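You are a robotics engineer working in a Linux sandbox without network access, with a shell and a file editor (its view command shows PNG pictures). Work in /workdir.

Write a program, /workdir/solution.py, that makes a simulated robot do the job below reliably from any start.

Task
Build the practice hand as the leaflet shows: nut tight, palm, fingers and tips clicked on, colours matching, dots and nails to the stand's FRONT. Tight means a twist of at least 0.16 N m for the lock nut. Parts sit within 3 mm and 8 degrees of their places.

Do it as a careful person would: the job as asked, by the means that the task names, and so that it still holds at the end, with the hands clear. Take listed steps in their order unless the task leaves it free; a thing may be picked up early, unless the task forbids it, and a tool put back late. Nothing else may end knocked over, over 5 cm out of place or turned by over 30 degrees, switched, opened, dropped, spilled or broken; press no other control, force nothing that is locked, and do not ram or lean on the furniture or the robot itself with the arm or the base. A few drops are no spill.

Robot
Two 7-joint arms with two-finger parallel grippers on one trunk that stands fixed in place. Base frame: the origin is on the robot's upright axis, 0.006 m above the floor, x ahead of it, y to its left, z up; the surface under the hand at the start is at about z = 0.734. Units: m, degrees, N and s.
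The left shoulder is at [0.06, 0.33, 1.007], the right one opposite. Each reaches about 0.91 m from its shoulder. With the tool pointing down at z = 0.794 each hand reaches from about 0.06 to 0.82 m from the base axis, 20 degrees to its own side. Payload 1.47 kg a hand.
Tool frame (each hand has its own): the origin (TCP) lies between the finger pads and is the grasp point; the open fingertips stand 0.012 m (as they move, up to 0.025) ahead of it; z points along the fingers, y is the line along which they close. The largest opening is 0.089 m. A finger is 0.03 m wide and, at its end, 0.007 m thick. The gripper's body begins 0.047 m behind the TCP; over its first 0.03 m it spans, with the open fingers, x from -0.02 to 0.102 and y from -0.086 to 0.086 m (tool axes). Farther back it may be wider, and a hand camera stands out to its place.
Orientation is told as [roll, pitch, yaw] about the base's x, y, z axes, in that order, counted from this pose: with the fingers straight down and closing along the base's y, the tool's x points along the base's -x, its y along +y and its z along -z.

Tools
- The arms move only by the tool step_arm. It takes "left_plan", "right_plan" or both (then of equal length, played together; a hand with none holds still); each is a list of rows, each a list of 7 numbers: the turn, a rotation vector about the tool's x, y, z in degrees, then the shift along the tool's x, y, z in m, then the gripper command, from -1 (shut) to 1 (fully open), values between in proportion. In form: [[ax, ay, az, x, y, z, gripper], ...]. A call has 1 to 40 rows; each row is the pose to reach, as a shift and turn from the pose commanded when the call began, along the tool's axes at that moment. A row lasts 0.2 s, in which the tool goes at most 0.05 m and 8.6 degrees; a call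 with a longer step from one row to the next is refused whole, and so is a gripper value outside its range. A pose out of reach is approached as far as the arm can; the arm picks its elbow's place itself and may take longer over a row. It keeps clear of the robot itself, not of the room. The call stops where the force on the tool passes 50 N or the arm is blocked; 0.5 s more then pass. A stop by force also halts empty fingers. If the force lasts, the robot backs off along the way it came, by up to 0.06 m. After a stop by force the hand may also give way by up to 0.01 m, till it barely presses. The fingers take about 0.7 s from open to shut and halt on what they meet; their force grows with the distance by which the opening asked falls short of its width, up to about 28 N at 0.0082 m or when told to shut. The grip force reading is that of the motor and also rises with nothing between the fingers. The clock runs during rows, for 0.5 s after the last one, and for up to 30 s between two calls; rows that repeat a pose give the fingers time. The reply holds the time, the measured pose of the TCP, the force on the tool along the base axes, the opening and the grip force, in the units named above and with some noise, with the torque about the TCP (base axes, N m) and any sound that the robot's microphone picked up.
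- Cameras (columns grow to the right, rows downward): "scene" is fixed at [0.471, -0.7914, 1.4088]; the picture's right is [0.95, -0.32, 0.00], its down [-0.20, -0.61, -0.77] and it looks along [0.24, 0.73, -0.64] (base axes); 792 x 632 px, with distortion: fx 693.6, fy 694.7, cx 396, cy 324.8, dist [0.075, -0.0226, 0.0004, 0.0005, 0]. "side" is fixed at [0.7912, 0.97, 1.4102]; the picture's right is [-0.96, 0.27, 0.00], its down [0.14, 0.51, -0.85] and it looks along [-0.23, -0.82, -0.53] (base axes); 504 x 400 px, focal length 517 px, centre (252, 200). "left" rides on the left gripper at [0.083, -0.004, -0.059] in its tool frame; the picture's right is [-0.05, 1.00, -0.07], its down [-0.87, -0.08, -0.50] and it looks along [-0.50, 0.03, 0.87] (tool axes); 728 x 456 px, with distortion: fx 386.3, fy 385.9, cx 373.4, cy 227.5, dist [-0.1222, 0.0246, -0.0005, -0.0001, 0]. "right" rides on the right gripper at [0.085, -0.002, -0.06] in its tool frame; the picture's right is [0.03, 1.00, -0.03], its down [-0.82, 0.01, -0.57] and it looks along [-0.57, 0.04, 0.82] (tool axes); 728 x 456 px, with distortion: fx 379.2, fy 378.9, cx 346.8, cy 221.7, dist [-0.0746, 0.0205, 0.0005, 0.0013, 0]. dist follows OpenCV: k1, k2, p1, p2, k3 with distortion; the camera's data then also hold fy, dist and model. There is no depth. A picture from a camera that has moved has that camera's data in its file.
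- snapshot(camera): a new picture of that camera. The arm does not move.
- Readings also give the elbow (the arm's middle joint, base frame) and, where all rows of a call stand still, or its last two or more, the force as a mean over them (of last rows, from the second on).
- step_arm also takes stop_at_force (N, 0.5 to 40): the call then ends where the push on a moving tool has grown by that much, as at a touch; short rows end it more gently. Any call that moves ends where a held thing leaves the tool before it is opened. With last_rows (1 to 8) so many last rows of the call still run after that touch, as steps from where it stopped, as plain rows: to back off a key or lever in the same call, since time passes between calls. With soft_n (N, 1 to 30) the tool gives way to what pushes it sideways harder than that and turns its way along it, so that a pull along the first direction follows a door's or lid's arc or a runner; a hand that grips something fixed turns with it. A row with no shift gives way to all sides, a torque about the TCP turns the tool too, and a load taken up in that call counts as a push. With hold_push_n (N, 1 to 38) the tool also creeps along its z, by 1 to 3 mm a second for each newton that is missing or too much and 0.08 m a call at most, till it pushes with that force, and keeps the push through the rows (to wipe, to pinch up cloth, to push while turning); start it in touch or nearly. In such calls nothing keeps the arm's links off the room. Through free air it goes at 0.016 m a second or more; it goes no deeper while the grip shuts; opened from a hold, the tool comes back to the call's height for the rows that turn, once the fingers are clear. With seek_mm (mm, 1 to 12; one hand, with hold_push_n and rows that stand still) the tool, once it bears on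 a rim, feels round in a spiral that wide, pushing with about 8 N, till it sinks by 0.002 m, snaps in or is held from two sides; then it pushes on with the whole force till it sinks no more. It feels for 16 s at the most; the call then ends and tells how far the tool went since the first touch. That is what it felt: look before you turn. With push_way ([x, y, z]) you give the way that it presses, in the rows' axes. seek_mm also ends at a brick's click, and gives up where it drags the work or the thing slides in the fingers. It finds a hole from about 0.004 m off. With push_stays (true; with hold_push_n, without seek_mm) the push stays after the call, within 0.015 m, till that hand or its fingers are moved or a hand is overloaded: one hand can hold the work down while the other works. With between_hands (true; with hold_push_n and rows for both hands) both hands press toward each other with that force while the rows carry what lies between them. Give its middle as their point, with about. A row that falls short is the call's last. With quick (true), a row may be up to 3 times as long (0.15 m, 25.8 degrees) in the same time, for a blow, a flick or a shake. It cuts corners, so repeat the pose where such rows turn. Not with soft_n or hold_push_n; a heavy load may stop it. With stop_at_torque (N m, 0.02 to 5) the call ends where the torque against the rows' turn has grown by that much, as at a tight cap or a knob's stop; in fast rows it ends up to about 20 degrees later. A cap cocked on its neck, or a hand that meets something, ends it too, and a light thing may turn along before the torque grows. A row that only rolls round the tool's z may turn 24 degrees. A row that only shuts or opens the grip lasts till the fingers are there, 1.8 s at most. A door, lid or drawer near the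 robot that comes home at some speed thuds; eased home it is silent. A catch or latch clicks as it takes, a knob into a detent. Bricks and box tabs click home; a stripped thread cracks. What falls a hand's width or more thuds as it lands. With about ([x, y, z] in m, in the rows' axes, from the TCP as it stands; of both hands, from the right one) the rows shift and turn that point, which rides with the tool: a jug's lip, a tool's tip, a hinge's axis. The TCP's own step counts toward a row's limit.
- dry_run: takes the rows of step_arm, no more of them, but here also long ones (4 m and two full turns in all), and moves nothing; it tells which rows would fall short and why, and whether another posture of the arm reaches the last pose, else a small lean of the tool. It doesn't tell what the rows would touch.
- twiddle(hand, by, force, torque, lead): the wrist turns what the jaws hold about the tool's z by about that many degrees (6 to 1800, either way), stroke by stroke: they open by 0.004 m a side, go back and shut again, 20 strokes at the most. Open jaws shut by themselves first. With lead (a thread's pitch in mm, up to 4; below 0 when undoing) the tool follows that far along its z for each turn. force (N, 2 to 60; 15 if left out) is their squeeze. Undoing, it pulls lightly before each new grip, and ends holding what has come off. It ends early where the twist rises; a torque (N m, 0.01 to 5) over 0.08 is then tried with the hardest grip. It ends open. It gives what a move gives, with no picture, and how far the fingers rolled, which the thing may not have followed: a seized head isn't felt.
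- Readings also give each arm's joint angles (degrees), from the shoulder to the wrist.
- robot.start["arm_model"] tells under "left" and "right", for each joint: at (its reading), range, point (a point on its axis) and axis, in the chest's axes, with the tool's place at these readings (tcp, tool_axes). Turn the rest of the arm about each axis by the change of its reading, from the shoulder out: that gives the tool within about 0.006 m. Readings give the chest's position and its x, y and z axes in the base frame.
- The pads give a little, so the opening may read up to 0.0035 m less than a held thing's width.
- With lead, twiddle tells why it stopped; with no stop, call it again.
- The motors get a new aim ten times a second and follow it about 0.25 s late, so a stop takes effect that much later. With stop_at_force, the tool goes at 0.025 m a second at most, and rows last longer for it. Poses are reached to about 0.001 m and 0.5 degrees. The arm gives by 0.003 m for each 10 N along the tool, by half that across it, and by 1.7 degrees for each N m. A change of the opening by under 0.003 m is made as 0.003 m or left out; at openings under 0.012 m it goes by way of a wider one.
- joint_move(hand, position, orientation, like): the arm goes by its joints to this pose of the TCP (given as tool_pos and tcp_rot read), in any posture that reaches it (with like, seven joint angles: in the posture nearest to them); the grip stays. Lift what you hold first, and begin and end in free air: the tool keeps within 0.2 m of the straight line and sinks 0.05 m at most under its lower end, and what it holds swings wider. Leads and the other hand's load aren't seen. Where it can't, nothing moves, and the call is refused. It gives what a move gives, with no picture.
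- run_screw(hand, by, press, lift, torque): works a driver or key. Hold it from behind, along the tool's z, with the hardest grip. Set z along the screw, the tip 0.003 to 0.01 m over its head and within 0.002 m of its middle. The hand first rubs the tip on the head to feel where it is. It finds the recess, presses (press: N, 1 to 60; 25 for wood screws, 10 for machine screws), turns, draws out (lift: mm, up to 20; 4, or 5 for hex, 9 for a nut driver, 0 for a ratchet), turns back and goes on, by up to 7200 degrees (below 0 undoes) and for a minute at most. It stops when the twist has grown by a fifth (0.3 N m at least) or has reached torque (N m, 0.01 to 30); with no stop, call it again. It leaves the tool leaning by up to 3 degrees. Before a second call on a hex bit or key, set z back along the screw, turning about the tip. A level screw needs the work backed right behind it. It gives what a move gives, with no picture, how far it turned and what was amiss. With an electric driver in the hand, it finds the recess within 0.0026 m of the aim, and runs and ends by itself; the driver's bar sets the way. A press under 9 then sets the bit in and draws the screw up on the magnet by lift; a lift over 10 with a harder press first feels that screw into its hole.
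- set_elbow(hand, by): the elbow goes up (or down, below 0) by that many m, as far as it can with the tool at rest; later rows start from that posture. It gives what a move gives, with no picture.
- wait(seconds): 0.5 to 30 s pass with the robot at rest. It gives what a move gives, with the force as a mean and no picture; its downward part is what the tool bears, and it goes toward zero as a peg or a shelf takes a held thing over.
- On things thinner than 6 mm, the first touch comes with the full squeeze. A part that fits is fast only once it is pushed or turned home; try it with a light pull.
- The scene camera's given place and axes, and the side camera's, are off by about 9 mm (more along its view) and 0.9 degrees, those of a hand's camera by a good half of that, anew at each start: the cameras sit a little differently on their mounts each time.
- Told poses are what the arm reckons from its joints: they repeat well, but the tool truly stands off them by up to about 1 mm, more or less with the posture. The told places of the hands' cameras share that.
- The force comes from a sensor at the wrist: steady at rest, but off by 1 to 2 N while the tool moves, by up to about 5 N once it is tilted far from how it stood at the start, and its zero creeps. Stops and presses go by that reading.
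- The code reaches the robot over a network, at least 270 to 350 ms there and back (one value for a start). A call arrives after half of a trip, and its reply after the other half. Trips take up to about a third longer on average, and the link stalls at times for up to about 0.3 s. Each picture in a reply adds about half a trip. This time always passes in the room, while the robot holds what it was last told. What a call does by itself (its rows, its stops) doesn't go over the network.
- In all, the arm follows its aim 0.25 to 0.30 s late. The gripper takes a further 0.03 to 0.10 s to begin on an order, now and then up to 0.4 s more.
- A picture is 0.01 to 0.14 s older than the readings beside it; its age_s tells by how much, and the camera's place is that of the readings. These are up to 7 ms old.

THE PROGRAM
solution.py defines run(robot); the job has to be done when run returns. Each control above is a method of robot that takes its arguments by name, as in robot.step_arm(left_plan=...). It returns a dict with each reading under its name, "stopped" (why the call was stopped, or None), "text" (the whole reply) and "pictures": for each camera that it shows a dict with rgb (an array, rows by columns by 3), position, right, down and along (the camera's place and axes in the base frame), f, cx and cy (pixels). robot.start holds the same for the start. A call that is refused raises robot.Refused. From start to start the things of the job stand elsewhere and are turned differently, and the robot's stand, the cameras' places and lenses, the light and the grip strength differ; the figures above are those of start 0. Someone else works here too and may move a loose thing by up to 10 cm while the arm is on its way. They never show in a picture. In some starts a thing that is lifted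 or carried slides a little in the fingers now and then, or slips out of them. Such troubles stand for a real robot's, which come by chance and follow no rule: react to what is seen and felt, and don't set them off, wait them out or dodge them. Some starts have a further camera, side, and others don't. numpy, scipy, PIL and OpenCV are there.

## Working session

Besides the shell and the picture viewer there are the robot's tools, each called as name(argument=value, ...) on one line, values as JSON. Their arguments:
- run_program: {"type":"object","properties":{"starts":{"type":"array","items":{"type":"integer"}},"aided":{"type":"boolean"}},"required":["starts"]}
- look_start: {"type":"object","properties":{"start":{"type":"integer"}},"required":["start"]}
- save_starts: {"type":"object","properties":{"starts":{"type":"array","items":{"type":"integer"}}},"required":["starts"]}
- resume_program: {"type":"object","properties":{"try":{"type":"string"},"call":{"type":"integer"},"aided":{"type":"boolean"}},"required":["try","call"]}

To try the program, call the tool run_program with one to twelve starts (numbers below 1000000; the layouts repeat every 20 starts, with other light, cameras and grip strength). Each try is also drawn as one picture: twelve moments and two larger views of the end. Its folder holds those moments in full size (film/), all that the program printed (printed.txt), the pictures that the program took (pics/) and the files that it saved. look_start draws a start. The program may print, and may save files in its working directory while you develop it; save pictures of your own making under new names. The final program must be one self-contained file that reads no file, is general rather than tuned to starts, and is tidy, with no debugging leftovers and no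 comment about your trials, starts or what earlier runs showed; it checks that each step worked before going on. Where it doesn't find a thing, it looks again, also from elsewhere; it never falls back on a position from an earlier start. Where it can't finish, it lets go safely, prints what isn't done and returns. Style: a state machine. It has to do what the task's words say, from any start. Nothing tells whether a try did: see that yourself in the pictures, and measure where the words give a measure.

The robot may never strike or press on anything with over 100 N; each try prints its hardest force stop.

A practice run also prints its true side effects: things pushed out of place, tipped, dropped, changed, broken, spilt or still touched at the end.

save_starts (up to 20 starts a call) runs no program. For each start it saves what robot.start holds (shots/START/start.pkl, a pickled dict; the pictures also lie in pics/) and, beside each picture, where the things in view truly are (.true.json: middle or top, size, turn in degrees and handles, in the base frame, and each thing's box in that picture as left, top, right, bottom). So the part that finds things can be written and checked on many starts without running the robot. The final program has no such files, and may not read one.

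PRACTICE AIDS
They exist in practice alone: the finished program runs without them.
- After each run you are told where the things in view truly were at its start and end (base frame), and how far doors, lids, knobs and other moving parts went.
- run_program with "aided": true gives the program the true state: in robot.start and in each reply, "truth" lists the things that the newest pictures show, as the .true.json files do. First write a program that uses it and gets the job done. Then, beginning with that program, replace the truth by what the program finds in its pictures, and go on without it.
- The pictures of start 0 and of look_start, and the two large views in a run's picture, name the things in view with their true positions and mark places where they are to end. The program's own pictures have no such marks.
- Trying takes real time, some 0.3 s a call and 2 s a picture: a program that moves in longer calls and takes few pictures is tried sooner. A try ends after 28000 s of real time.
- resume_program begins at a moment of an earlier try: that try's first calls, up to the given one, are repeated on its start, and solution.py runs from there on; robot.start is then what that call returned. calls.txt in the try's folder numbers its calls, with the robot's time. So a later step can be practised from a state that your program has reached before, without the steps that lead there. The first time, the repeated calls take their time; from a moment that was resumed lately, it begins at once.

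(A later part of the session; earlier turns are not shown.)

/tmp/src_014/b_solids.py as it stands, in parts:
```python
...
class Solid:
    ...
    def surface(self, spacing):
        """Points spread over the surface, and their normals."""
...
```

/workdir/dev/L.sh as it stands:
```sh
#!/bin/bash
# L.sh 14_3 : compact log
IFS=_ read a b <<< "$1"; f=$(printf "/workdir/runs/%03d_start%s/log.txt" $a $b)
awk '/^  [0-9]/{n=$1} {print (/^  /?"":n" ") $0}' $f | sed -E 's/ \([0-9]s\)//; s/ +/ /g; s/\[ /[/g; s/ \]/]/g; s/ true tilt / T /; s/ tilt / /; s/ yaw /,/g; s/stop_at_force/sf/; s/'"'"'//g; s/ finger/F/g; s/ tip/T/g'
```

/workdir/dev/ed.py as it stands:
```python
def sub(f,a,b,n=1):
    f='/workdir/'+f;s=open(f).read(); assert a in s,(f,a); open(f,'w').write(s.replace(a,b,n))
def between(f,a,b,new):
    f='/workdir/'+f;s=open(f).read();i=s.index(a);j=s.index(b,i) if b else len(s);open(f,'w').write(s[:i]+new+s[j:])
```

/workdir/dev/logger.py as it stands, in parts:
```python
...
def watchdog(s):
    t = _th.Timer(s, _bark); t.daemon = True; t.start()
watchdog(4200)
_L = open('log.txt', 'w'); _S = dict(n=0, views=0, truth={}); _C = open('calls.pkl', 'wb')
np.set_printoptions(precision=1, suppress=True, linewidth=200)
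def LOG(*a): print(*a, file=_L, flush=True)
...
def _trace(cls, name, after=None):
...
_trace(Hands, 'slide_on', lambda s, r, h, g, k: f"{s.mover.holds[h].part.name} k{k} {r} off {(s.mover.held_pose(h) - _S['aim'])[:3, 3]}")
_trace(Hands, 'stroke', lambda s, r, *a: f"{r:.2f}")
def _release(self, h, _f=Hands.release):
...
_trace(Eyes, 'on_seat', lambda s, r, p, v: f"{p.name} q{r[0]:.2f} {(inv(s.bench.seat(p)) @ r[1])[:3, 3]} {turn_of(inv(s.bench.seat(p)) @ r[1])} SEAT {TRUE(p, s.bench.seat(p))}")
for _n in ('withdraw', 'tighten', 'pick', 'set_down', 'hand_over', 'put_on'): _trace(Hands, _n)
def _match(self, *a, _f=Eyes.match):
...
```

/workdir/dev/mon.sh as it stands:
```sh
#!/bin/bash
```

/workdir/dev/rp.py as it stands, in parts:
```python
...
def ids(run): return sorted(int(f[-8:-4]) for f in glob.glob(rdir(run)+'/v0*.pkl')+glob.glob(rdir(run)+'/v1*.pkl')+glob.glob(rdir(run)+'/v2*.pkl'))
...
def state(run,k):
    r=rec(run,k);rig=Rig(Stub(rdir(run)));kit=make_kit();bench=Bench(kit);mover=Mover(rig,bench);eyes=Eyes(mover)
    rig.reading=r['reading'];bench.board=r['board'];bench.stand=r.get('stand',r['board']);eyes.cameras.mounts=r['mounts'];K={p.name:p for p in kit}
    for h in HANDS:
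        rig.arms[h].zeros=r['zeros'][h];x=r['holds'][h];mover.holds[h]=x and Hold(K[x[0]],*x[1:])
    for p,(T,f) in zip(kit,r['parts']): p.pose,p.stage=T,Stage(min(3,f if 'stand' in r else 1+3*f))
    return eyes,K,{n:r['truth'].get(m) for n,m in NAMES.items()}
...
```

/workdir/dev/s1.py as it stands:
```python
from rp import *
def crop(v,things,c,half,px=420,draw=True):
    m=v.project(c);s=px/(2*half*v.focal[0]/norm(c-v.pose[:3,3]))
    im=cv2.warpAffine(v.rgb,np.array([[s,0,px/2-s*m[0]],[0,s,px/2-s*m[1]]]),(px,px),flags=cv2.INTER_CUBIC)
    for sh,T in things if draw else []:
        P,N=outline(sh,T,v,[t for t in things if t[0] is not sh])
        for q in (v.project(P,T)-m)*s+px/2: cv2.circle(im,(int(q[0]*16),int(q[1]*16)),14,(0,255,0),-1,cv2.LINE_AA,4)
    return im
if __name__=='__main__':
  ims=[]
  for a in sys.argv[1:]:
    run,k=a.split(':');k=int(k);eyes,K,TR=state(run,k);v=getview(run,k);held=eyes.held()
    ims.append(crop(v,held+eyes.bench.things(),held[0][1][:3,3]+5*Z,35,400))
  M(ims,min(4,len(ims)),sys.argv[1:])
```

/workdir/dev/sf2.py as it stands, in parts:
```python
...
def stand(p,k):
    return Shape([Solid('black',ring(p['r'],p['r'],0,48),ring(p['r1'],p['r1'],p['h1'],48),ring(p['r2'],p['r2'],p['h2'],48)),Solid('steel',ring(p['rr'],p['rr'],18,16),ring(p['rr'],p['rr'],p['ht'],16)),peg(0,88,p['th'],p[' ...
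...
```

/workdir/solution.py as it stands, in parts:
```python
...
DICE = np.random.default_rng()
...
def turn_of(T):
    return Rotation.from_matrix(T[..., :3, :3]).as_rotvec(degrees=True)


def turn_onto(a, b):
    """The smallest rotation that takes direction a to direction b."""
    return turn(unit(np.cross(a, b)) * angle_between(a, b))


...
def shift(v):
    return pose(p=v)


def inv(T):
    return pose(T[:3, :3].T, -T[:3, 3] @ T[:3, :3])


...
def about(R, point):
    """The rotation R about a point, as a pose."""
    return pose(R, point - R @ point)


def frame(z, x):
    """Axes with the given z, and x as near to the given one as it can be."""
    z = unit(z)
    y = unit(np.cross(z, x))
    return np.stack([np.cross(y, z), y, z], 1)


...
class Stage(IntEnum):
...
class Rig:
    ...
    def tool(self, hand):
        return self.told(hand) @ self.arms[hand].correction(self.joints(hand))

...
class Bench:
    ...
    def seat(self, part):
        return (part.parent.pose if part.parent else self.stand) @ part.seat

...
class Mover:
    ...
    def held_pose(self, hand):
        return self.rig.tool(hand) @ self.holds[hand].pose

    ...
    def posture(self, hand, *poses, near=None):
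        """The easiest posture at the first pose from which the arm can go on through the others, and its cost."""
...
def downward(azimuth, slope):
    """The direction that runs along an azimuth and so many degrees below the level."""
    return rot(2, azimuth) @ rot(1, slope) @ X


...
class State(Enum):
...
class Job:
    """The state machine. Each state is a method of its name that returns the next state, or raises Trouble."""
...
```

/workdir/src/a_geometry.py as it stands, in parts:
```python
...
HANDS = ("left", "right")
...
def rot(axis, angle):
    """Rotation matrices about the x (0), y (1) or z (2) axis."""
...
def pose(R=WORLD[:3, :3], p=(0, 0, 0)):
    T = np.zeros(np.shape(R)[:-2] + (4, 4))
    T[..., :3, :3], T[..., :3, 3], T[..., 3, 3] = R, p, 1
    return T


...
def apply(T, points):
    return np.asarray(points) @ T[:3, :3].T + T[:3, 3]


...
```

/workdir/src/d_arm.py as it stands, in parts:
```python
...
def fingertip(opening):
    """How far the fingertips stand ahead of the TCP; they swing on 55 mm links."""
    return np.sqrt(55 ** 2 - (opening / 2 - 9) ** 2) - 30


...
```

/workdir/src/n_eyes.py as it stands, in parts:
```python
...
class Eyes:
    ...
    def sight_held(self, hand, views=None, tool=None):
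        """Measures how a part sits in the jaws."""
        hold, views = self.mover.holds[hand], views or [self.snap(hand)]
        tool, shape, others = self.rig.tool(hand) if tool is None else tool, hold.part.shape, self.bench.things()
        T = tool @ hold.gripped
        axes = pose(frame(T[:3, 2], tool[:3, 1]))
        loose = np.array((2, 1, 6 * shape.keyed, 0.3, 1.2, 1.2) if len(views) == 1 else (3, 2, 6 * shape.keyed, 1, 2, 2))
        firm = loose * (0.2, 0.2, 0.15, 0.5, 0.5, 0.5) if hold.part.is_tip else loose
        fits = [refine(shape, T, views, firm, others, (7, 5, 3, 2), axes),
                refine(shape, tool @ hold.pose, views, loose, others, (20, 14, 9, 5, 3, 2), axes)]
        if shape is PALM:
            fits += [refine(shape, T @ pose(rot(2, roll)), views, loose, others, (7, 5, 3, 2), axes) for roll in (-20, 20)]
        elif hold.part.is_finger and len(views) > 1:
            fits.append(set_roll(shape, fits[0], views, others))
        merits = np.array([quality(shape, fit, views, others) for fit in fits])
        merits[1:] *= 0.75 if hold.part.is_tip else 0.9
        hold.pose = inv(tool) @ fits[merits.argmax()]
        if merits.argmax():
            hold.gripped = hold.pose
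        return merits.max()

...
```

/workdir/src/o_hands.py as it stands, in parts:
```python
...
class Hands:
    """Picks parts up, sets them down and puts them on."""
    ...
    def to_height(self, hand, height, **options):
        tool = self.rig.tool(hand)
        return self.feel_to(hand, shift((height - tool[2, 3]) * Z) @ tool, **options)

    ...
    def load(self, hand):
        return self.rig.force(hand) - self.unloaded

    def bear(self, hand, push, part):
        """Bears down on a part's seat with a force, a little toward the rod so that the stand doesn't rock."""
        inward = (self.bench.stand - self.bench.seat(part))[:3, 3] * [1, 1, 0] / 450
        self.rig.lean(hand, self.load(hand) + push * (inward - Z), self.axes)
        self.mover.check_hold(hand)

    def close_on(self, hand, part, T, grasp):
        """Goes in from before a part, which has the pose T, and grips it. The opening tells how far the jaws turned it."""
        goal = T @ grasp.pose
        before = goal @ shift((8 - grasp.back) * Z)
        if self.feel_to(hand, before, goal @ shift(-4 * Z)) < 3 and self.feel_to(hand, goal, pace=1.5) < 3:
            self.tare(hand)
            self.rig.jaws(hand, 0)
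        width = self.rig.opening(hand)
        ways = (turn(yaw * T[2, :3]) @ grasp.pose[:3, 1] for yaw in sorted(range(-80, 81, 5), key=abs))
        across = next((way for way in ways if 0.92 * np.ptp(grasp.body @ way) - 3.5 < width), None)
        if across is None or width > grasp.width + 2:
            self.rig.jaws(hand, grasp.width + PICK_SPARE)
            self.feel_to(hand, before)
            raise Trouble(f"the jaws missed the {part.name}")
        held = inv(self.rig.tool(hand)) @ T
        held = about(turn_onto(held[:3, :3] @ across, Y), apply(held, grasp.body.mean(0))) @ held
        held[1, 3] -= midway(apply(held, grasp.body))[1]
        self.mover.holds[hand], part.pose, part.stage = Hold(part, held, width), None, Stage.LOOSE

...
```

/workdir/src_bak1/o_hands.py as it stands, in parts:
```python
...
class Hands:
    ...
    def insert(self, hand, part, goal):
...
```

```bash
cd /workdir/dev && ./L.sh 14_4 | grep -E "snap|sight_held|aim|confirm" | awk '$1>=975 && $1<=1005 || $1>=1135 && $1<=1165' | cut -c1-150; ./L.sh 14_4 | awk '$1>=1135 && $1<=1142' | cut -c1-150
```

```text
 978 snap right
978 confirm thumbT q0.71 [693.6 -76.5 774.1] 0.4,-173.1 | err [-0.4 -0.5 0.1] T 0,-174.0
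 983 snap right
983 sight_held q0.48 [693.4 -77. 814.4] 2.1,-172.7 | err [-0.6 0. -0.6] T 4,-173.0 inhand [-16.6 0.4 27.1]
 989 snap right
989 sight_held q0.43 [699.9 1.4 1036.4] 0.6,-92.2 | err [-0.1 0.4 -0.6] T 2,-93.0 inhand [-16.7 0.1 27.5]
 996 snap right
 997 snap left
997 sight_held q0.37 [699.9 1.1 959.9] 0.5,-92.4 | err [-0.1 0.1 -0.1] T 1,-93.0 inhand [-15. -0.3 24.7]
997 aim 2 [699.3 -4.7 952.1] move [0.1 0.1 -19.3] turn [-0.5 -0. -0.4]
 999 snap right
 1000 snap left
1000 sight_held q0.46 [700.2 0.9 953.1] 1.3,-76.1 | err [0.2 -0.1 0.1] T 1,-94.0 inhand [-14.7 0.1 24.5]
1000 aim 2 [698.2 -4.5 951.5] move [-0.2 -0. -12.8] turn [-0. 1.2 -16.7]
 1005 snap right
 1136 snap right
1136 confirm thumbT q0.76 [628.3 186.4 774.] 0.6,-111.2 | err [0.3 -0.6 0.] T 0,-111.0
 1141 snap right
1141 sight_held q0.37 [629.1 186.8 813.8] 1.9,-111.2 | err [0.1 0.8 -0.2] T 4,-111.0 inhand [-18. 0.2 26.6]
 1146 snap right
1146 sight_held q0.37 [701. 0.4 1036.3] 2.3,-91.0 | err [-0. 0.4 -0.7] T 6,-92.0 inhand [-18.2 0.4 26.2]
 1153 snap right
 1154 snap left
1154 sight_held q0.49 [700.5 1.2 976.9] 4.7,-101.6 | err [0.5 0.2 -0.1] T 4,-94.0 inhand [-16.8 -0.2 26.2]
1154 aim 2 [694.6 -8.6 953.6] move [-5.2 -2.1 -36.4] turn [-4.5 -1.4 6.1]
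 1156 snap right
 1157 snap left
1157 sight_held q0.38 [694.9 1.4 953.6] 1.2,-88.8 | err [-0.1 -0.6 0.6] T 2,-88.0 inhand [-16.8 -0.2 25.7]
1157 aim 2 [691.9 -9.5 952.9] move [-1.8 -1.4 -13.3] turn [1.2 0.2 -7.4]
 1162 snap right
 1163 snap left
1163 sight_held q0.37 [693.1 1.6 952.] 1.0,-95.1 | err [-0.9 0.6 1.] T 2,-95.0 inhand [-17. -0.3 25.7]
1163 aim 2 [691.4 -9.3 953.1] move [-0.1 -1.3 -11.5] turn [0.8 -0.6 -1.]
 1136 snap right
1136 confirm thumbT q0.76 [628.3 186.4 774.] 0.6,-111.2 | err [0.3 -0.6 0.] T 0,-111.0
 1137 t2108 step_ r [623.5 173.3 789.1] F [0. 0.7 -0.8] Tz-0.04 w30.0 {sf: 5.0} 
 1138 t2110 step_ r [624.6 176.3 787.3] F [0.1 0.8 -0.9] Tz-0.04 w30.0 {sf: 5.0} 
 1139 t2111 step_ r [624.5 176.3 787.5] F [0. 0.7 -0.8] Tz-0.04 w18.0 
 1140 t2114 step_ r [624.8 175.9 827.2] F [0.2 0.7 -1.1] Tz-0.02 w18.0 {sf: 10} 
 1141 snap right
1141 sight_held q0.37 [629.1 186.8 813.8] 1.9,-111.2 | err [0.1 0.8 -0.2] T 4,-111.0 inhand [-18. 0.2 26.6]
1141 put_on right
 1142 t2117 joint r [624.9 176.3 1056.2] F [0.4 0.9 -1.] Tz-0.01 w18.0 
```

```bash
cd /workdir/dev && timeout 100 python s1.py 14_4:983 14_4:989 14_4:996 14_4:997 14_4:1141 14_4:1146 14_4:1156 14_4:1157 14_3:1363 14_3:1370 14_3:1373 14_3:1374
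```

```text
(no output)
```

View /workdir/v/m.png

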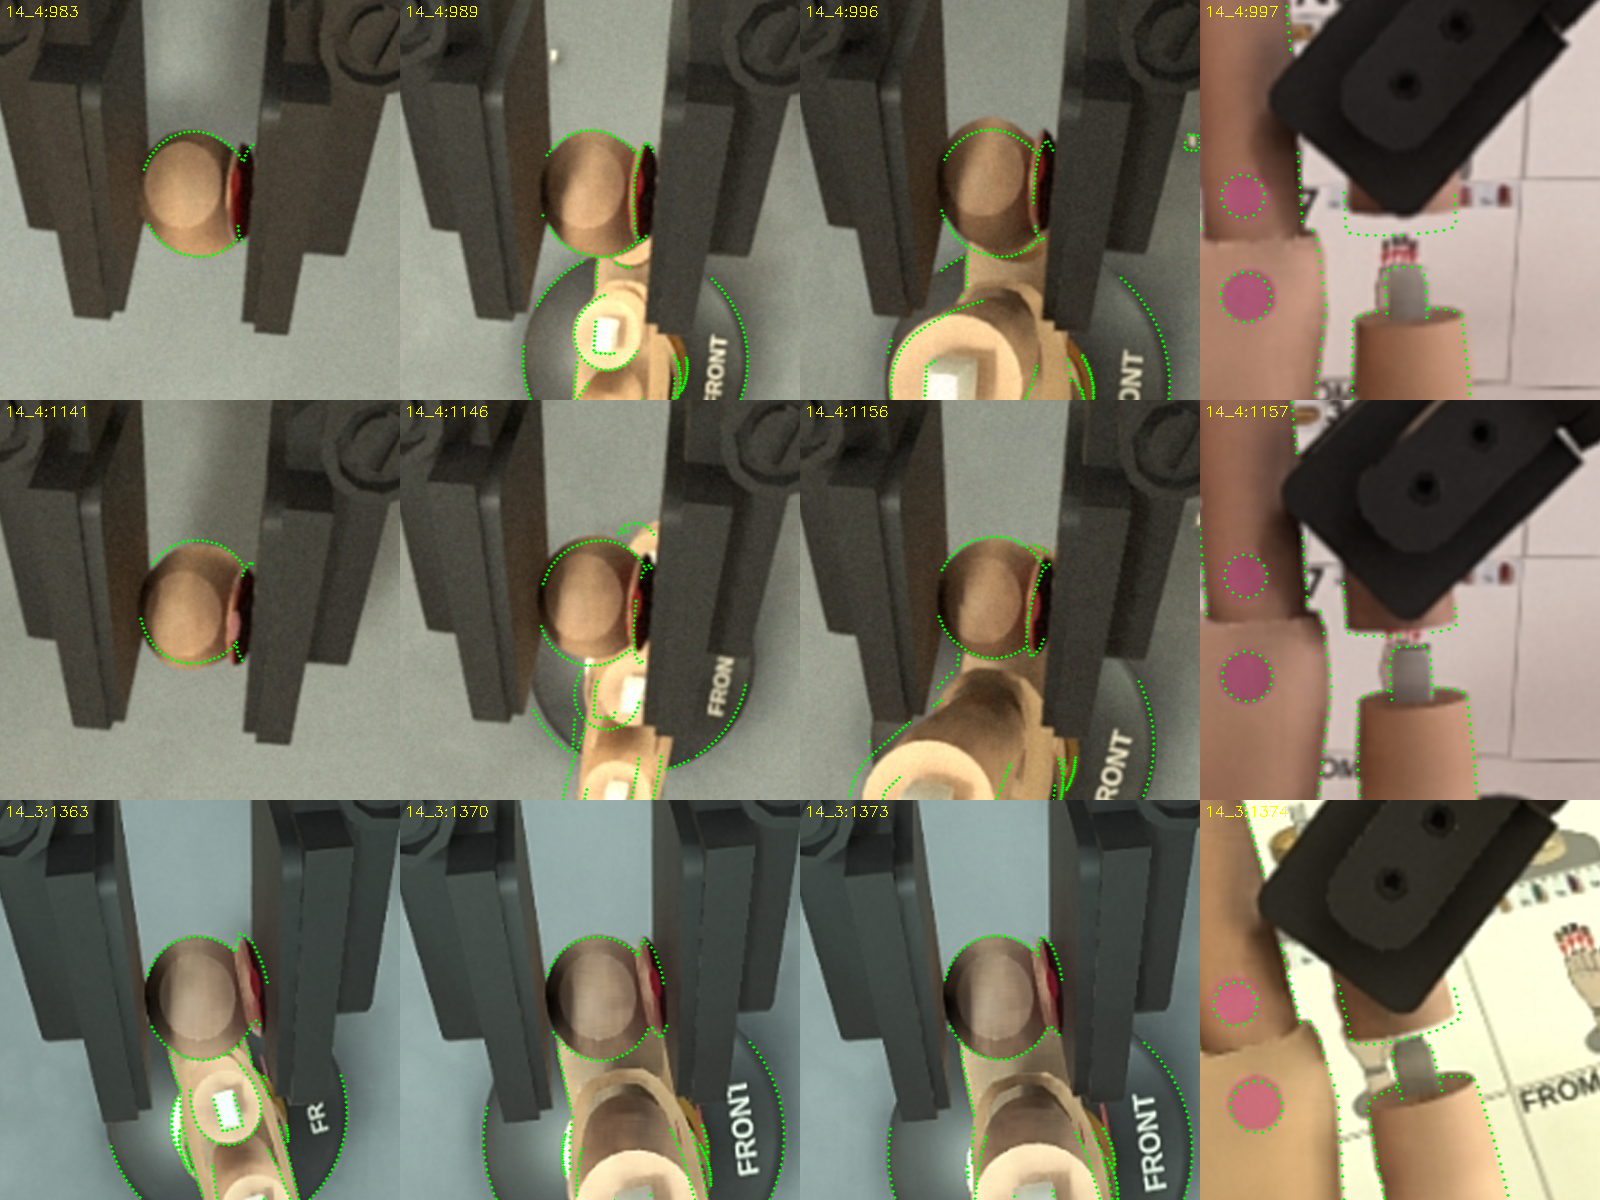

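```bash
cd /workdir/dev && cat > h2.py <<'EOF'
from s1 import *
for run,k in (('14_3',1294),('14_3',1359),('14_3',1518),('14_4',983),('14_4',1141),('14_4',1299),('14_4',1458),('14_14',1209),('14_14',1366),('14_14',1556)):
    eyes,K,TR=state(run,k);h=[h for h in HANDS if eyes.mover.holds[h]][0];H=eyes.mover.holds[h];sh=H.part.shape
    if k==1294: print(TR['thumb tip'])
    P=np.vstack([sh.corners]+[s.surface(.7)[0] for s in sh.solids]);L=apply(H.pose,P);cov=(abs(L[:,0])<16)&(L[:,2]<fingertip(H.width))
    w=[np.ptp(apply(H.pose@pose(rot(0,a)),P[cov])[:,1]) for a in range(-12,5,2)]
    print(run,k,TR['thumb tip']['tilt'],round(H.width,1),np.round(w,1),'zmin',P[cov&(abs(P[:,0])<2),2].min().round(1))
EOF
timeout 100 python h2.py
```

```text
{'name': 'red nail fingertip', 'centre': [0.608, 0.267, 0.799], 'size': [0.019, 0.019, 0.033], 'yaw': -83.0, 'tilt': 1, 'foot_top_z': [0.782, 0.816]}
14_3 1294 1 19.1 [19.5 19.1 18.6 18.4 18.5 18.6 18.9 19.3 20. ] zmin 5.2
14_3 1359 3 19.1 [19.3 18.9 18.5 18.4 18.5 18.6 18.9 19.3 19.9] zmin 3.9
14_3 1518 3 18.7 [19.3 18.9 18.5 18.4 18.5 18.6 18.9 19.3 20. ] zmin 3.8
14_4 983 4 18.3 [20.1 19.6 19.  18.6 18.3 18.3 18.6 19.2 19.9] zmin 2.0
14_4 1141 4 18.0 [19.9 19.4 18.9 18.6 18.3 18.3 18.6 19.2 20. ] zmin 2.9
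14_4 1299 11 18.9 [19.1 19.  18.9 18.9 19.  19.2 19.5 19.9 20.4] zmin 5.1
14_4 1458 6 18.3 [19.9 19.4 18.9 18.5 18.2 18.3 18.6 19.2 19.9] zmin 2.5
14_14 1209 1 20.5 [19.6 19.2 19.1 19.2 19.4 19.7 19.9 20.3 20.8] zmin 5.4
14_14 1366 1 19.1 [19.7 19.3 18.8 18.5 18.5 18.6 18.9 19.4 20. ] zmin 4.1
14_14 1556 96 18.4 [20.1 19.6 19.1 18.7 18.5 18.6 18.9 19.5 20.2] zmin 2.1
```

```bash
cd /workdir/dev && cat > /tmp/edit5.py <<'EOF'
import sys; sys.path.insert(0,'/workdir/dev')
from ed import *
sub('src/n_eyes.py','(0.2, 0.2, 0.15, 0.5, 0.5, 0.5)','(0.4, 0.25, 0.15, 0.5, 1, 1)')
sub('src/o_hands.py','''        held = inv(self.rig.tool(hand)) @ T
''','''        held = inv(self.rig.tool(hand)) @ T @ about(rot(0, -NAIL_LEAN * part.is_tip * across[1] ** 2), part.shape.middle)
''')
sub('src/o_hands.py','''        held = about(turn_onto(held[:3, :3] @ across, Y), apply(held, grasp.body.mean(0))) @ held
''','''        held = about(turn_onto(T[:3, :3] @ across @ tool[:3, :3], Y), apply(held, grasp.body.mean(0))) @ held
''')
sub('src/o_hands.py','''        held = inv(self.rig.tool(hand)) @ T @ about''','''        tool = self.rig.tool(hand)
        held = inv(tool) @ T @ about''')
sub('src/o_hands.py','''TIGHT = ''','''NAIL_LEAN = 3  # a jaw that bears on the nail tilts a tip backward by about this much
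TIGHT = ''')
sub('dev/logger.py','watchdog(4200)\n','')
sub('dev/logger.py',"for _n in ('withdraw',","for _n in ('press', 'withdraw',")
sub('dev/logger.py',"_trace(Hands, 'stroke'","_trace(Hands, 'bear', lambda s, r, h, f, p: f\"{f} load {s.load(h)} turned {turn_of(pose(s.rig.tool(h)[:3, :3] @ s.axes.T))}\" + (f\" off {(s.mover.held_pose(h) - _S['aim'])[:3, 3]}\" if s.mover.holds[h] else '') + ' CLICK' * s.rig.clicks)\n_trace(Hands, 'stroke'")
EOF
python /tmp/edit5.py; cat > e15.py <<'EOF'


watchdog(1900)
MOST_SETBACKS = 4
def _choose(self):
    K = {p.name: p for p in self.bench.parts}
    self.part = next((K[n] for n in ('palm', 'thumb finger', 'thumb tip', 'ring finger', 'ring tip') if K[n].stage < Stage.CHECKED), None)
    if self.part is None or self.part.setbacks >= MOST_SETBACKS: return State.FINISH
    return State.LOCATE if self.bench.surveyed else State.SURVEY
Job.choose = _choose
def _weak(self, hand, part, _f=Hands.push):
    if self.mover.holds[hand] and _S['weak']:
        self.bear(hand, 3, part); return self.rig.clicks > 0
    return _f(self, hand, part)
Hands.push = _weak
def run(robot):
    _S['weak'] = DICE.random() < 0.4; LOG('weak', _S['weak'])
    Job(robot).run()
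EOF
cd ..; dev/build.sh dev/logger.py dev/e15.py; python -m pyflakes solution.py 2>&1 | head; sed -n '/def slide_on/,/def strokes/p' src/o_hands.py; cat > dev/t1.py <<'EOF'
from rp import *
# offline check of press postures and watch options
for run,k in (('14_3',783),('14_4',935),('14_14',1109)):
    eyes,K,TR=state(run,[i for i in ids(run) if i>=k][0]);m=eyes.mover;b=eyes.bench
    for name in ('palm','thumb finger','middle finger','little finger','middle tip'):
        part=K[name];c=part.shape.corners;crown=apply(b.seat(part),c[c[:,2]>part.shape.height-.5].mean(0));R=b.stand[:3,:3]@frame(downward(90,3),Z);touch=pose(R,crown+R@[16,0,-12])
        print(run,name,[(h,*(lambda p,c:(p.round().tolist() if p is not None else None,round(c,1)))(*m.posture(h,shift(35*Z)@touch,touch,near=m.homes[h]))) for h in HANDS])
EOF
cd dev; timeout 100 python t1.py
```

```text
2531 solution.py
python3.13: No module named pyflakes
    def slide_on(self, hand, goal, k):
        """Lowers a part at the k-th point of a spiral round the aim. Where it meets the rim it is lifted again."""
        hold = self.mover.holds[hand]
        part, seat = hold.part, (goal @ hold.pose)[:3, 3]
        if k:
            aside = rot(2, 137.5 * k) @ [0.7 * np.sqrt(k), 0, part.travel + 2.5]
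            self.feel_to(hand, shift(aside) @ about(rot(2, (0, 5, -5)[k % 3] * part.shape.keyed), seat) @ goal, pace=1.5)
        self.tare(hand)
        for push in PUSHES[:6 if part.shape.keyed else 3]:
            if self.load(hand)[2] < 3:
                self.to_height(hand, goal[2, 3] - 2, pace=0.6 if part.shape.keyed else 1.2, force=4)
            self.bear(hand, push, part)
            height = self.rig.tool(hand)[2, 3] - goal[2, 3]
            if height < part.proud:
                return True
            if height > part.travel - 0.8:
                break
        self.bear(hand, 0, part)
        self.to_height(hand, goal[2, 3] + part.travel + 2.5, pace=1.5, force=15)
        return False

    def push(self, hand, part):
        """Pushes on a part harder and harder, till it clicks or the hand slides past it. Tells whether it clicked."""
        lowest = self.rig.tool(hand)[2, 3] - part.proud
        for push in PUSHES if part.shape.keyed else ():
            if self.rig.clicks or self.rig.tool(hand)[2, 3] < lowest:
                break
            if push > self.load(hand)[2] + 2:
                self.bear(hand, push, part)
        if self.load(hand)[2] > 8:
            self.bear(hand, 3, part)
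        return self.rig.clicks > 0

    def push_home(self, hand):
        """Pushes the part in a hand down on its seat, and lets go of it."""
        part = self.mover.holds[hand].part
        part.fast = self.push(hand, part) or part.shape in (COLLAR, SLEEVE)
        part.pose, part.stage = self.mover.held_pose(hand) if part.shape is NUT else self.bench.seat(part), Stage.MOUNTED
        self.release(hand)

    def press(self, part):
        """Presses a part home from above with the sides of the jaws, which can't slip as a grip can."""
        corners = part.shape.corners
        crown = apply(part.pose, corners[corners[:, 2] > part.shape.height - 0.5].mean(0))
        R = self.bench.stand[:3, :3] @ frame(downward(90, 3), Z)
        touch = pose(R, crown + R @ [16, 0, -12])
        postures = {hand: self.mover.posture(hand, shift(35 * Z) @ touch, touch) for hand in HANDS}
        hand = min(HANDS, key=lambda hand: postures[hand][1])
        if postures[hand][0] is None:
            raise Trouble(f"the top of the {part.name} is out of reach")
        self.mover.park(OTHER[hand])
        self.rig.jaws(hand, 17 if part.shape is PALM else 0)
        self.mover.travel(hand, postures[hand][0])
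        if self.feel_to(hand, shift(5 * Z) @ touch) > 3:
            raise Trouble(f"something is over the {part.name}")
        self.tare(hand)
        self.feel_to(hand, shift(-4 * Z) @ touch, pace=0.6, force=4)
        part.fast |= self.push(hand, part)
        self.rig.glide(hand, shift(35 * Z) @ touch)

    def strokes(self, seat):
14_3 palm [('left', [82.0, 61.0, -55.0, 110.0, 57.0, -37.0, 9.0], np.float64(1.5)), ('right', [78.0, 63.0, -46.0, 90.0, 66.0, -36.0, -9.0], np.float64(1.6))]
14_3 thumb finger [('left', [76.0, 65.0, -45.0, 91.0, 77.0, -39.0, -15.0], np.float64(1.7)), ('right', [81.0, 65.0, -54.0, 106.0, 46.0, -38.0, 19.0], np.float64(1.7))]
14_3 middle finger [('left', [80.0, 52.0, -52.0, 106.0, 63.0, -37.0, -7.0], np.float64(1.3)), ('right', [77.0, 54.0, -44.0, 93.0, 64.0, -36.0, -15.0], np.float64(1.4))]
14_3 little finger [('left', [84.0, 56.0, -61.0, 119.0, 45.0, -38.0, 17.0], np.float64(1.4)), ('right', [75.0, 62.0, -40.0, 77.0, 81.0, -36.0, -31.0], np.float64(1.6))]
14_3 middle tip [('left', [83.0, 49.0, -54.0, 107.0, 65.0, -36.0, -11.0], np.float64(1.3)), ('right', [79.0, 51.0, -45.0, 94.0, 66.0, -35.0, -19.0], np.float64(1.3))]
14_4 palm [('left', [81.0, 60.0, -62.0, 117.0, 31.0, -40.0, 31.0], np.float64(1.6)), ('right', [29.0, 35.0, 17.0, 95.0, -124.0, 60.0, 133.0], np.float64(1.8))]
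14_4 thumb finger [('left', [81.0, 64.0, -55.0, 106.0, 49.0, -36.0, 15.0], np.float64(1.6)), ('right', [76.0, 62.0, -45.0, 93.0, 73.0, -39.0, -13.0], np.float64(1.6))]
14_4 middle finger [('left', [80.0, 48.0, -56.0, 114.0, 37.0, -39.0, 13.0], np.float64(1.3)), ('right', [20.0, 30.0, 26.0, 97.0, -123.0, 59.0, 127.0], np.float64(1.6))]
14_4 little finger [('left', [80.0, 54.0, -66.0, 121.0, 21.0, -42.0, 35.0], np.float64(1.5)), ('right', [34.0, 36.0, 14.0, 88.0, -119.0, 58.0, 127.0], np.float64(1.7))]
14_4 middle tip [('left', [81.0, 43.0, -56.0, 114.0, 39.0, -38.0, 7.0], np.float64(1.2)), ('right', [21.0, 27.0, 26.0, 97.0, -121.0, 58.0, 125.0], np.float64(1.5))]
14_14 palm [('left', [79.0, 63.0, -69.0, 129.0, 16.0, -50.0, 49.0], np.float64(2.2)), ('right', [47.0, 45.0, 3.0, 78.0, -114.0, 56.0, 129.0], np.float64(1.8))]
14_14 thumb finger [('left', [82.0, 66.0, -64.0, 122.0, 29.0, -43.0, 41.0], np.float64(1.8)), ('right', [34.0, 39.0, 15.0, 93.0, -125.0, 62.0, 135.0], np.float64(1.9))]
14_14 middle finger [('left', [82.0, 53.0, -72.0, 128.0, 15.0, -45.0, 41.0], np.float64(1.7)), ('right', [38.0, 40.0, 15.0, 81.0, -117.0, 59.0, 123.0], np.float64(1.7))]
14_14 little finger [('left', [-53.0, 26.0, 74.0, 128.0, -158.0, 52.0, 141.0], np.float64(2.3)), ('right', [49.0, 49.0, 3.0, 68.0, -109.0, 56.0, 121.0], np.float64(1.7))]
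14_14 middle tip [('left', [83.0, 46.0, -71.0, 129.0, 17.0, -44.0, 33.0], np.float64(1.5)), ('right', [39.0, 37.0, 14.0, 82.0, -114.0, 58.0, 121.0], np.float64(1.6))]
```

run_program(starts=[0,1,2,6,7,8,9,10,11,12], aided=true)

```text
start 0: the program did not end by itself; ended at 105 s after 72 calls; force stops 0; side effects: none; picture: runs/015_start0/film.png
truly, at the start (base frame, m): wrist collar middle [0.56, 0.197, 0.746], turned -127.0 degrees; wrist sleeve middle [0.517, -0.298, 0.764], turned 105.0 degrees; lock nut middle [0.652, 0.278, 0.748], turned 5.0 degrees; practice palm middle [0.743, -0.163, 0.793], turned -94.0 degrees; practice thumb middle [0.787, 0.272, 0.752], turned -136.0 degrees; practice index finger middle [0.758, 0.341, 0.769], turned 104.0 degrees; practice middle finger middle [0.755, 0.12, 0.774], turned -98.0 degrees; practice ring finger middle [0.754, 0.286, 0.771], turned 0.0 degrees; practice little finger middle [0.746, 0.203, 0.749], turned 82.0 degrees; red nail fingertip middle [0.669, -0.256, 0.751], turned 2.0 degrees; pink nail fingertip middle [0.57, -0.179, 0.75], turned 153.0 degrees; purple nail fingertip middle [0.56, -0.105, 0.75], turned -41.0 degrees; teal nail fingertip middle [0.699, -0.319, 0.75], turned 20.0 degrees; yellow nail fingertip middle [0.71, -0.444, 0.741], turned 75.0 degrees; staff t-shirt middle [0.749, 0.561, 0.784], its own corners (two of the hem, then the upper outer ends) [[0.799, 0.657, 0.74], [0.778, 0.626, 0.739], [0.716, 0.66, 0.769], [0.731, 0.659, 0.742]], the middle of its top edge [0.724, 0.504, 0.816], 12% lying open; wash tub middle [0.743, 0.558, 0.774], turned -4.0 degrees
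truly, at the end (base frame, m): wrist collar middle [0.56, 0.197, 0.746], turned -127.0 degrees; wrist sleeve middle [0.517, -0.298, 0.764], turned 105.0 degrees; lock nut middle [0.652, 0.278, 0.748], turned 5.0 degrees; practice palm middle [0.743, -0.163, 0.793], turned -94.0 degrees; practice thumb middle [0.787, 0.272, 0.752], turned -136.0 degrees; practice index finger middle [0.758, 0.341, 0.769], turned 104.0 degrees; practice middle finger middle [0.755, 0.12, 0.774], turned -98.0 degrees; practice ring finger middle [0.754, 0.286, 0.771], turned 0.0 degrees; practice little finger middle [0.746, 0.203, 0.749], turned 82.0 degrees; red nail fingertip middle [0.669, -0.256, 0.751], turned 2.0 degrees; pink nail fingertip middle [0.57, -0.179, 0.75], turned 153.0 degrees; purple nail fingertip middle [0.56, -0.105, 0.75], turned -41.0 degrees; teal nail fingertip middle [0.699, -0.319, 0.75], turned 20.0 degrees; yellow nail fingertip middle [0.71, -0.444, 0.741], turned 75.0 degrees; practice hand stand middle [0.695, 0.015, 0.796], turned -94.0 degrees; practice hand board middle [0.705, 0.014, 0.741], turned -94.0 degrees

start 1: the program did not end by itself; ended at 1082 s after 579 calls; force stops 0; side effects: none; picture: runs/015_start1/film.png
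truly, at the start (base frame, m): wrist collar middle [0.605, 0.308, 0.762], turned -22.0 degrees; wrist sleeve middle [0.578, -0.123, 0.781], turned -1.0 degrees; lock nut middle [0.657, 0.379, 0.761], turned -134.0 degrees; practice palm middle [0.726, -0.055, 0.773], turned 26.0 degrees; practice thumb middle [0.697, 0.31, 0.765], turned -163.0 degrees; practice index finger middle [0.771, 0.422, 0.783], turned 84.0 degrees; practice middle finger middle [0.767, 0.2, 0.787], turned 113.0 degrees; practice ring finger middle [0.773, 0.39, 0.784], turned 138.0 degrees; practice little finger middle [0.776, 0.272, 0.777], turned -129.0 degrees; red nail fingertip middle [0.586, -0.316, 0.757], turned 26.0 degrees; pink nail fingertip middle [0.599, -0.244, 0.763], turned -49.0 degrees; purple nail fingertip middle [0.586, 0.052, 0.763], turned 122.0 degrees; teal nail fingertip middle [0.552, -0.314, 0.755], turned -178.0 degrees; yellow nail fingertip middle [0.675, -0.317, 0.754], turned -152.0 degrees
truly, at the end (base frame, m): wrist collar middle [0.605, 0.308, 0.762], turned -22.0 degrees; wrist sleeve middle [0.578, -0.123, 0.781], turned -1.0 degrees; lock nut middle [0.657, 0.379, 0.761], turned -134.0 degrees; practice palm middle [0.698, 0.089, 0.899], turned -100.0 degrees; practice thumb middle [0.689, 0.043, 0.911], turned -98.0 degrees; practice index finger middle [0.771, 0.422, 0.783], turned 84.0 degrees; practice middle finger middle [0.767, 0.2, 0.787], turned 113.0 degrees; practice ring finger middle [0.773, 0.39, 0.784], turned 138.0 degrees; practice little finger middle [0.776, 0.272, 0.777], turned -129.0 degrees; red nail fingertip middle [0.686, 0.051, 0.941], turned -107.0 degrees; pink nail fingertip middle [0.599, -0.244, 0.763],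 turned -49.0 degrees; purple nail fingertip middle [0.586, 0.052, 0.763], turned 122.0 degrees; teal nail fingertip middle [0.552, -0.314, 0.755], turned -178.0 degrees; yellow nail fingertip middle [0.675, -0.317, 0.754], turned -152.0 degrees; guest towel middle [0.592, -0.465, 0.768], its own corners [[0.553, -0.412, 0.75], [0.606, -0.481, 0.753], [0.659, -0.572, 0.753], [0.654, -0.365, 0.752]], 35% lying open
put_on: the thumb finger slipped out of the jaws
check: the thumb tip is not on its seat
locate: the thumb tip is not where it seemed to be

start 2: the simulator could not run this start; take another

start 6: the simulator could not run this start; take another

start 7: the simulator could not run this start; take another

start 8: the simulator could not run this start; take another

start 9: the simulator could not run this start; take another

start 10: the simulator could not run this start; take another

start 11: the program did not end by itself; ended at 1113 s after 607 calls; force stops 0; side effects: none; picture: runs/015_start11/film.png
truly, at the start (base frame, m): wrist collar middle [0.846, 0.173, 0.75], turned 61.0 degrees; wrist sleeve middle [0.685, -0.352, 0.764], turned 135.0 degrees; lock nut middle [0.661, 0.335, 0.749], turned 103.0 degrees; practice palm middle [0.745, -0.114, 0.794], turned -93.0 degrees; practice thumb middle [0.821, 0.108, 0.753], turned 160.0 degrees; practice index finger middle [0.755, 0.39, 0.77], turned -111.0 degrees; practice middle finger middle [0.753, 0.169, 0.775], turned -143.0 degrees; practice ring finger middle [0.762, 0.312, 0.751], turned -134.0 degrees; practice little finger middle [0.749, 0.238, 0.764], turned -89.0 degrees; red nail fingertip middle [0.563, -0.149, 0.752], turned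 153.0 degrees; pink nail fingertip middle [0.531, -0.31, 0.746], turned 58.0 degrees; purple nail fingertip middle [0.581, -0.026, 0.751], turned -151.0 degrees; teal nail fingertip middle [0.582, -0.314, 0.75], turned -39.0 degrees; yellow nail fingertip middle [0.675, -0.22, 0.749], turned -148.0 degrees; guest towel middle [0.608, -0.513, 0.755], its own corners [[0.567, -0.462, 0.737], [0.623, -0.528, 0.741], [0.681, -0.617, 0.74], [0.666, -0.41, 0.74]], 35% lying open; practice hand stand middle [0.696, 0.063, 0.797], turned -93.0 degrees
truly, at the end (base frame, m): wrist collar middle [0.846, 0.174, 0.75], turned 61.0 degrees; wrist sleeve middle [0.685, -0.352, 0.764], turned 135.0 degrees; lock nut middle [0.661, 0.335, 0.749], turned 103.0 degrees; practice palm middle [0.695, 0.048, 0.886], turned -94.0 degrees; practice thumb middle [0.691, 0.001, 0.898], turned -93.0 degrees; practice index finger middle [0.755, 0.39, 0.77], turned -111.0 degrees; practice middle finger middle [0.753, 0.169, 0.775], turned -143.0 degrees; practice ring finger middle [0.762, 0.312, 0.751], turned -134.0 degrees; practice little finger middle [0.749, 0.238, 0.764], turned -89.0 degrees; red nail fingertip middle [0.685, 0.01, 0.929], turned -107.0 degrees; pink nail fingertip middle [0.531, -0.31, 0.746], turned 58.0 degrees; purple nail fingertip middle [0.58, -0.026, 0.751], turned -151.0 degrees; teal nail fingertip middle [0.582, -0.314, 0.75], turned -39.0 degrees; yellow nail fingertip middle [0.675, -0.22, 0.749], turned -148.0 degrees; guest towel middle [0.608, -0.513, 0.755], its own corners [[0.567, -0.462, 0.737], [0.623, -0.528, 0.741], [0.681, -0.617, 0.74], [0.666, -0.41, 0.74]], 35% lying open; practice hand stand middle [0.696, 0.061, 0.797], turned -94.0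 degrees
check: the thumb tip is not on its seat

start 12: the program did not end by itself; ended at 931 s after 487 calls; force stops 1, the hardest at 60 N; side effects: none; picture: runs/015_start12/film.png
truly, at the start (base frame, m): wrist collar middle [0.605, 0.253, 0.757], turned -102.0 degrees; wrist sleeve middle [0.69, -0.309, 0.776], turned 3.0 degrees; lock nut middle [0.615, 0.344, 0.756], turned 32.0 degrees; practice palm middle [0.73, -0.087, 0.767], turned 102.0 degrees; practice thumb middle [0.744, 0.34, 0.76], turned 84.0 degrees; practice index finger middle [0.694, 0.423, 0.777], turned -17.0 degrees; practice middle finger middle [0.723, 0.205, 0.758], turned 7.0 degrees; practice ring finger middle [0.704, 0.365, 0.779], turned 11.0 degrees; practice little finger middle [0.71, 0.294, 0.757], turned -51.0 degrees; red nail fingertip middle [0.663, -0.382, 0.751], turned -135.0 degrees; pink nail fingertip middle [0.592, -0.229, 0.758], turned 160.0 degrees; purple nail fingertip middle [0.547, -0.073, 0.75], turned 101.0 degrees; teal nail fingertip middle [0.817, -0.13, 0.757], turned 139.0 degrees; yellow nail fingertip middle [0.655, -0.115, 0.756], turned 60.0 degrees; staff t-shirt middle [0.639, 0.626, 0.791], its own corners (two of the hem, then the upper outer ends) [[0.671, 0.729, 0.747], [0.656, 0.695, 0.747], [0.588, 0.718, 0.776], [0.603, 0.719, 0.749]], the middle of its top edge [0.624, 0.565, 0.824], 12% lying open; wash tub middle [0.633, 0.622, 0.782], turned 6.0 degrees
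truly, at the end (base frame, m): wrist collar middle [0.609, 0.255, 0.757], turned -102.0 degrees; wrist sleeve middle [0.691, -0.307, 0.776], turned 2.0 degrees; lock nut middle [0.619, 0.346, 0.756], turned 32.0 degrees; practice palm middle [0.688, 0.067, 0.893], turned -83.0 degrees; practice thumb middle [0.694, 0.02, 0.905], turned -84.0 degrees; practice index finger middle [0.699, 0.425, 0.777], turned -18.0 degrees; practice middle finger middle [0.726, 0.207, 0.758], turned 7.0 degrees; practice ring finger middle [0.709, 0.366, 0.779], turned 11.0 degrees; practice little finger middle [0.714, 0.296, 0.757], turned -51.0 degrees; red nail fingertip middle [0.686, 0.02, 0.935], turned -85.0 degrees; pink nail fingertip middle [0.593, -0.226, 0.758], turned 160.0 degrees; purple nail fingertip middle [0.547, -0.073, 0.75], turned 101.0 degrees; teal nail fingertip middle [0.819, -0.13, 0.757], turned 139.0 degrees; yellow nail fingertip middle [0.657, -0.113, 0.756], turned 59.0 degrees; practice hand stand middle [0.686, 0.081, 0.804], turned -84.0 degrees; practice hand board middle [0.696, 0.082, 0.749], turned -84.0 degrees
locate: the left arm was stopped: stopped (left hand): the force on the tool passed its limit at 60 N (the readings are from after the stop); the commanded pose is now the measured one
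```

```bash
cd /workdir; tail -45 /tmp/mon.txt | tr '\n' ';'; cat dev/mon.sh; ls -la --time-style=full-iso runs/015*/log.txt runs/015*/start.pkl; tail -3 runs/015_start0/log.txt; cat runs/015_start0/printed.txt | tail; cat /sys/fs/cgroup/memory.max /sys/fs/cgroup/memory.peak; cat /sys/fs/cgroup/memory.events; free -m
```

```text
19:09:46 372 3612 0.09 19/00:04:26 ;19:11:46 364 3620 0.04 19/00:04:27 ;19:13:46 377 3607 0.03 19/00:04:28 ;19:15:46 351 3632 0.03 19/00:04:29 ;19:17:46 368 3616 0.17 19/00:04:30 ;19:19:46 359 3625 0.02 19/00:04:31 ;19:21:47 311 3672 0.00 19/00:04:31 ;19:23:47 305 3679 0.00 19/00:04:32 ;19:25:47 306 3678 0.01 19/00:04:33 ;19:27:47 520 3464 0.22 19/00:04:34 215/00:00:14 ;19:29:47 523 3460 0.47 19/00:04:35 211/00:00:17 ;19:31:47 461 3523 0.41 18/00:04:35 164/00:00:10 ;19:33:47 347 3637 0.25 20/00:04:36 ;19:35:47 1010 2973 0.04 20/00:04:37 15/00:00:00 144/00:00:01 15/00:00:00 144/00:00:00 15/00:00:00 144/00:00:00 15/00:00:00 144/00:00:01 15/00:00:00 121/00:00:00 15/00:00:00 121/00:00:00 15/00:00:00 121/00:00:00 15/00:00:00 121/00:00:00 ;19:37:47 3955 29 7.33 19/00:04:38 12/00:00:00 457/00:00:24 12/00:00:00 463/00:00:26 12/00:00:00 458/00:00:24 12/00:00:00 461/00:00:23 12/00:00:00 396/00:00:13 12/00:00:00 412/00:00:13 12/00:00:00 400/00:00:13 12/00:00:00 419/00:00:14 12/00:00:00 327/00:00:09 12/00:00:00 278/00:00:08 ;19:45:27 3677 307 34.29 18/00:05:04 11/00:00:28 427/00:00:58 11/00:00:29 11/00:00:29 431/00:00:55 12/00:00:28 434/00:00:54 11/00:00:28 377/00:00:45 11/00:00:30 384/00:00:45 11/00:00:28 371/00:00:45 11/00:00:29 404/00:00:47 12/00:00:28 326/00:00:41 11/00:00:29 288/00:00:40 ;19:47:28 1374 2610 9.79 18/00:05:05 11/00:00:30 378/00:01:17 12/00:00:28 361/00:01:08 11/00:00:29 369/00:01:17 ;19:49:28 1377 2606 1.39 18/00:05:06 11/00:00:30 379/00:01:20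 12/00:00:28 361/00:01:11 11/00:00:29 370/00:01:20 ;19:51:28 1380 2604 0.46 18/00:05:06 11/00:00:30 380/00:01:27 12/00:00:28 362/00:01:19 11/00:00:29 371/00:01:25 ;19:53:28 1379 2605 0.16 18/00:05:07 11/00:00:30 380/00:01:30 12/00:00:28 362/00:01:23 11/00:00:29 371/00:01:29 ;19:55:28 1388 2596 0.13 18/00:05:08 11/00:00:30 380/00:01:33 12/00:00:28 362/00:01:26 11/00:00:29 371/00:01:36 ;19:57:28 1385 2599 0.08 18/00:05:09 11/00:00:30 380/00:01:35 12/00:00:28 363/00:01:33 11/00:00:29 371/00:01:38 ;19:59:28 1389 2595 0.23 18/00:05:10 11/00:00:30 380/00:01:35 12/00:00:28 363/00:01:34 11/00:00:29 372/00:01:44 ;20:01:28 1385 2598 0.12 18/00:05:11 11/00:00:30 380/00:01:35 12/00:00:28 363/00:01:36 11/00:00:29 372/00:01:48 ;20:03:28 1382 2602 0.14 18/00:05:12 11/00:00:30 380/00:01:41 12/00:00:28 363/00:01:37 11/00:00:29 372/00:01:48 ;20:05:28 1389 2594 0.54 18/00:05:12 11/00:00:30 380/00:01:42 12/00:00:28 363/00:01:53 11/00:00:29 372/00:01:52 ;20:07:28 1049 2934 0.43 18/00:05:13 11/00:00:30 12/00:00:28 363/00:02:12 11/00:00:29 371/00:02:10 ;#!/bin/bash
-rw-r--r-- 1 agent agent    3706 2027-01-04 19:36:24.702686099 +0000 runs/015_start0/log.txt
-rw-r--r-- 1 agent agent 4106015 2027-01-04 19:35:02.098530312 +0000 runs/015_start0/start.pkl
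-rw-r--r-- 1 agent agent   46038 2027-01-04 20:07:31.555757828 +0000 runs/015_start1/log.txt
-rw-r--r-- 1 agent agent 4105469 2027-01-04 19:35:51.639688388 +0000 runs/015_start1/start.pkl
-rw-r--r-- 1 agent agent    3724 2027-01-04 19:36:27.639168484 +0000 runs/015_start10/log.txt
-rw-r--r-- 1 agent agent 4106010 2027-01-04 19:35:02.835686604 +0000 runs/015_start10/start.pkl
-rw-r--r-- 1 agent agent   46161 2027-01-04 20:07:28.679757723 +0000 runs/015_start11/log.txt
-rw-r--r-- 1 agent agent 4105990 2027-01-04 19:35:48.767688283 +0000 runs/015_start11/start.pkl
-rw-r--r-- 1 agent agent   46283 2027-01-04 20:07:07.479756948 +0000 runs/015_start12/log.txt
-rw-r--r-- 1 agent agent 4106016 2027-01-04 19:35:27.547687507 +0000 runs/015_start12/start.pkl
-rw-r--r-- 1 agent agent    3673 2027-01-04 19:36:26.818458603 +0000 runs/015_start2/log.txt
-rw-r--r-- 1 agent agent 4105736 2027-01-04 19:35:01.821261489 +0000 runs/015_start2/start.pkl
-rw-r--r-- 1 agent agent    3535 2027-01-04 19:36:48.536592168 +0000 runs/015_start6/log.txt
-rw-r--r-- 1 agent agent 4105973 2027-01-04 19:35:30.014297689 +0000 runs/015_start6/start.pkl
-rw-r--r-- 1 agent agent    3631 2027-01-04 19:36:28.148777303 +0000 runs/015_start7/log.txt
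-rw-r--r-- 1 agent agent 4105471 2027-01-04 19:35:03.523686629 +0000 runs/015_start7/start.pkl
-rw-r--r-- 1 agent agent    3679 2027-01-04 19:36:51.063672608 +0000 runs/015_start8/log.txt
-rw-r--r-- 1 agent agent 4106017 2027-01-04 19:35:29.175687567 +0000 runs/015_start8/start.pkl
-rw-r--r-- 1 agent agent    3769 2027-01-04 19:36:50.524157400 +0000 runs/015_start9/log.txt
-rw-r--r-- 1 agent agent 4105465 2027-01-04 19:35:26.775494092 +0000 runs/015_start9/start.pkl
  69 t102 joint r [ 606.1   24.9 1118.7] F [-0.1  0.1 -0.1] Tz-0.01 w88.8  
  70 t104 joint r [660.7 -11.8 985.6] F [ 0.1 -0.3  0.3] Tz0.01 w88.8  
  72 snap right
               total        used        free      shared  buff/cache   available
Mem:            3984         369        3499          13         341        3615
Swap:              0           0           0cat: /sys/fs/cgroup/memory.max: No such file or directory
cat: /sys/fs/cgroup/memory.peak: No such file or directory
cat: /sys/fs/cgroup/memory.events: No such file or directory
```

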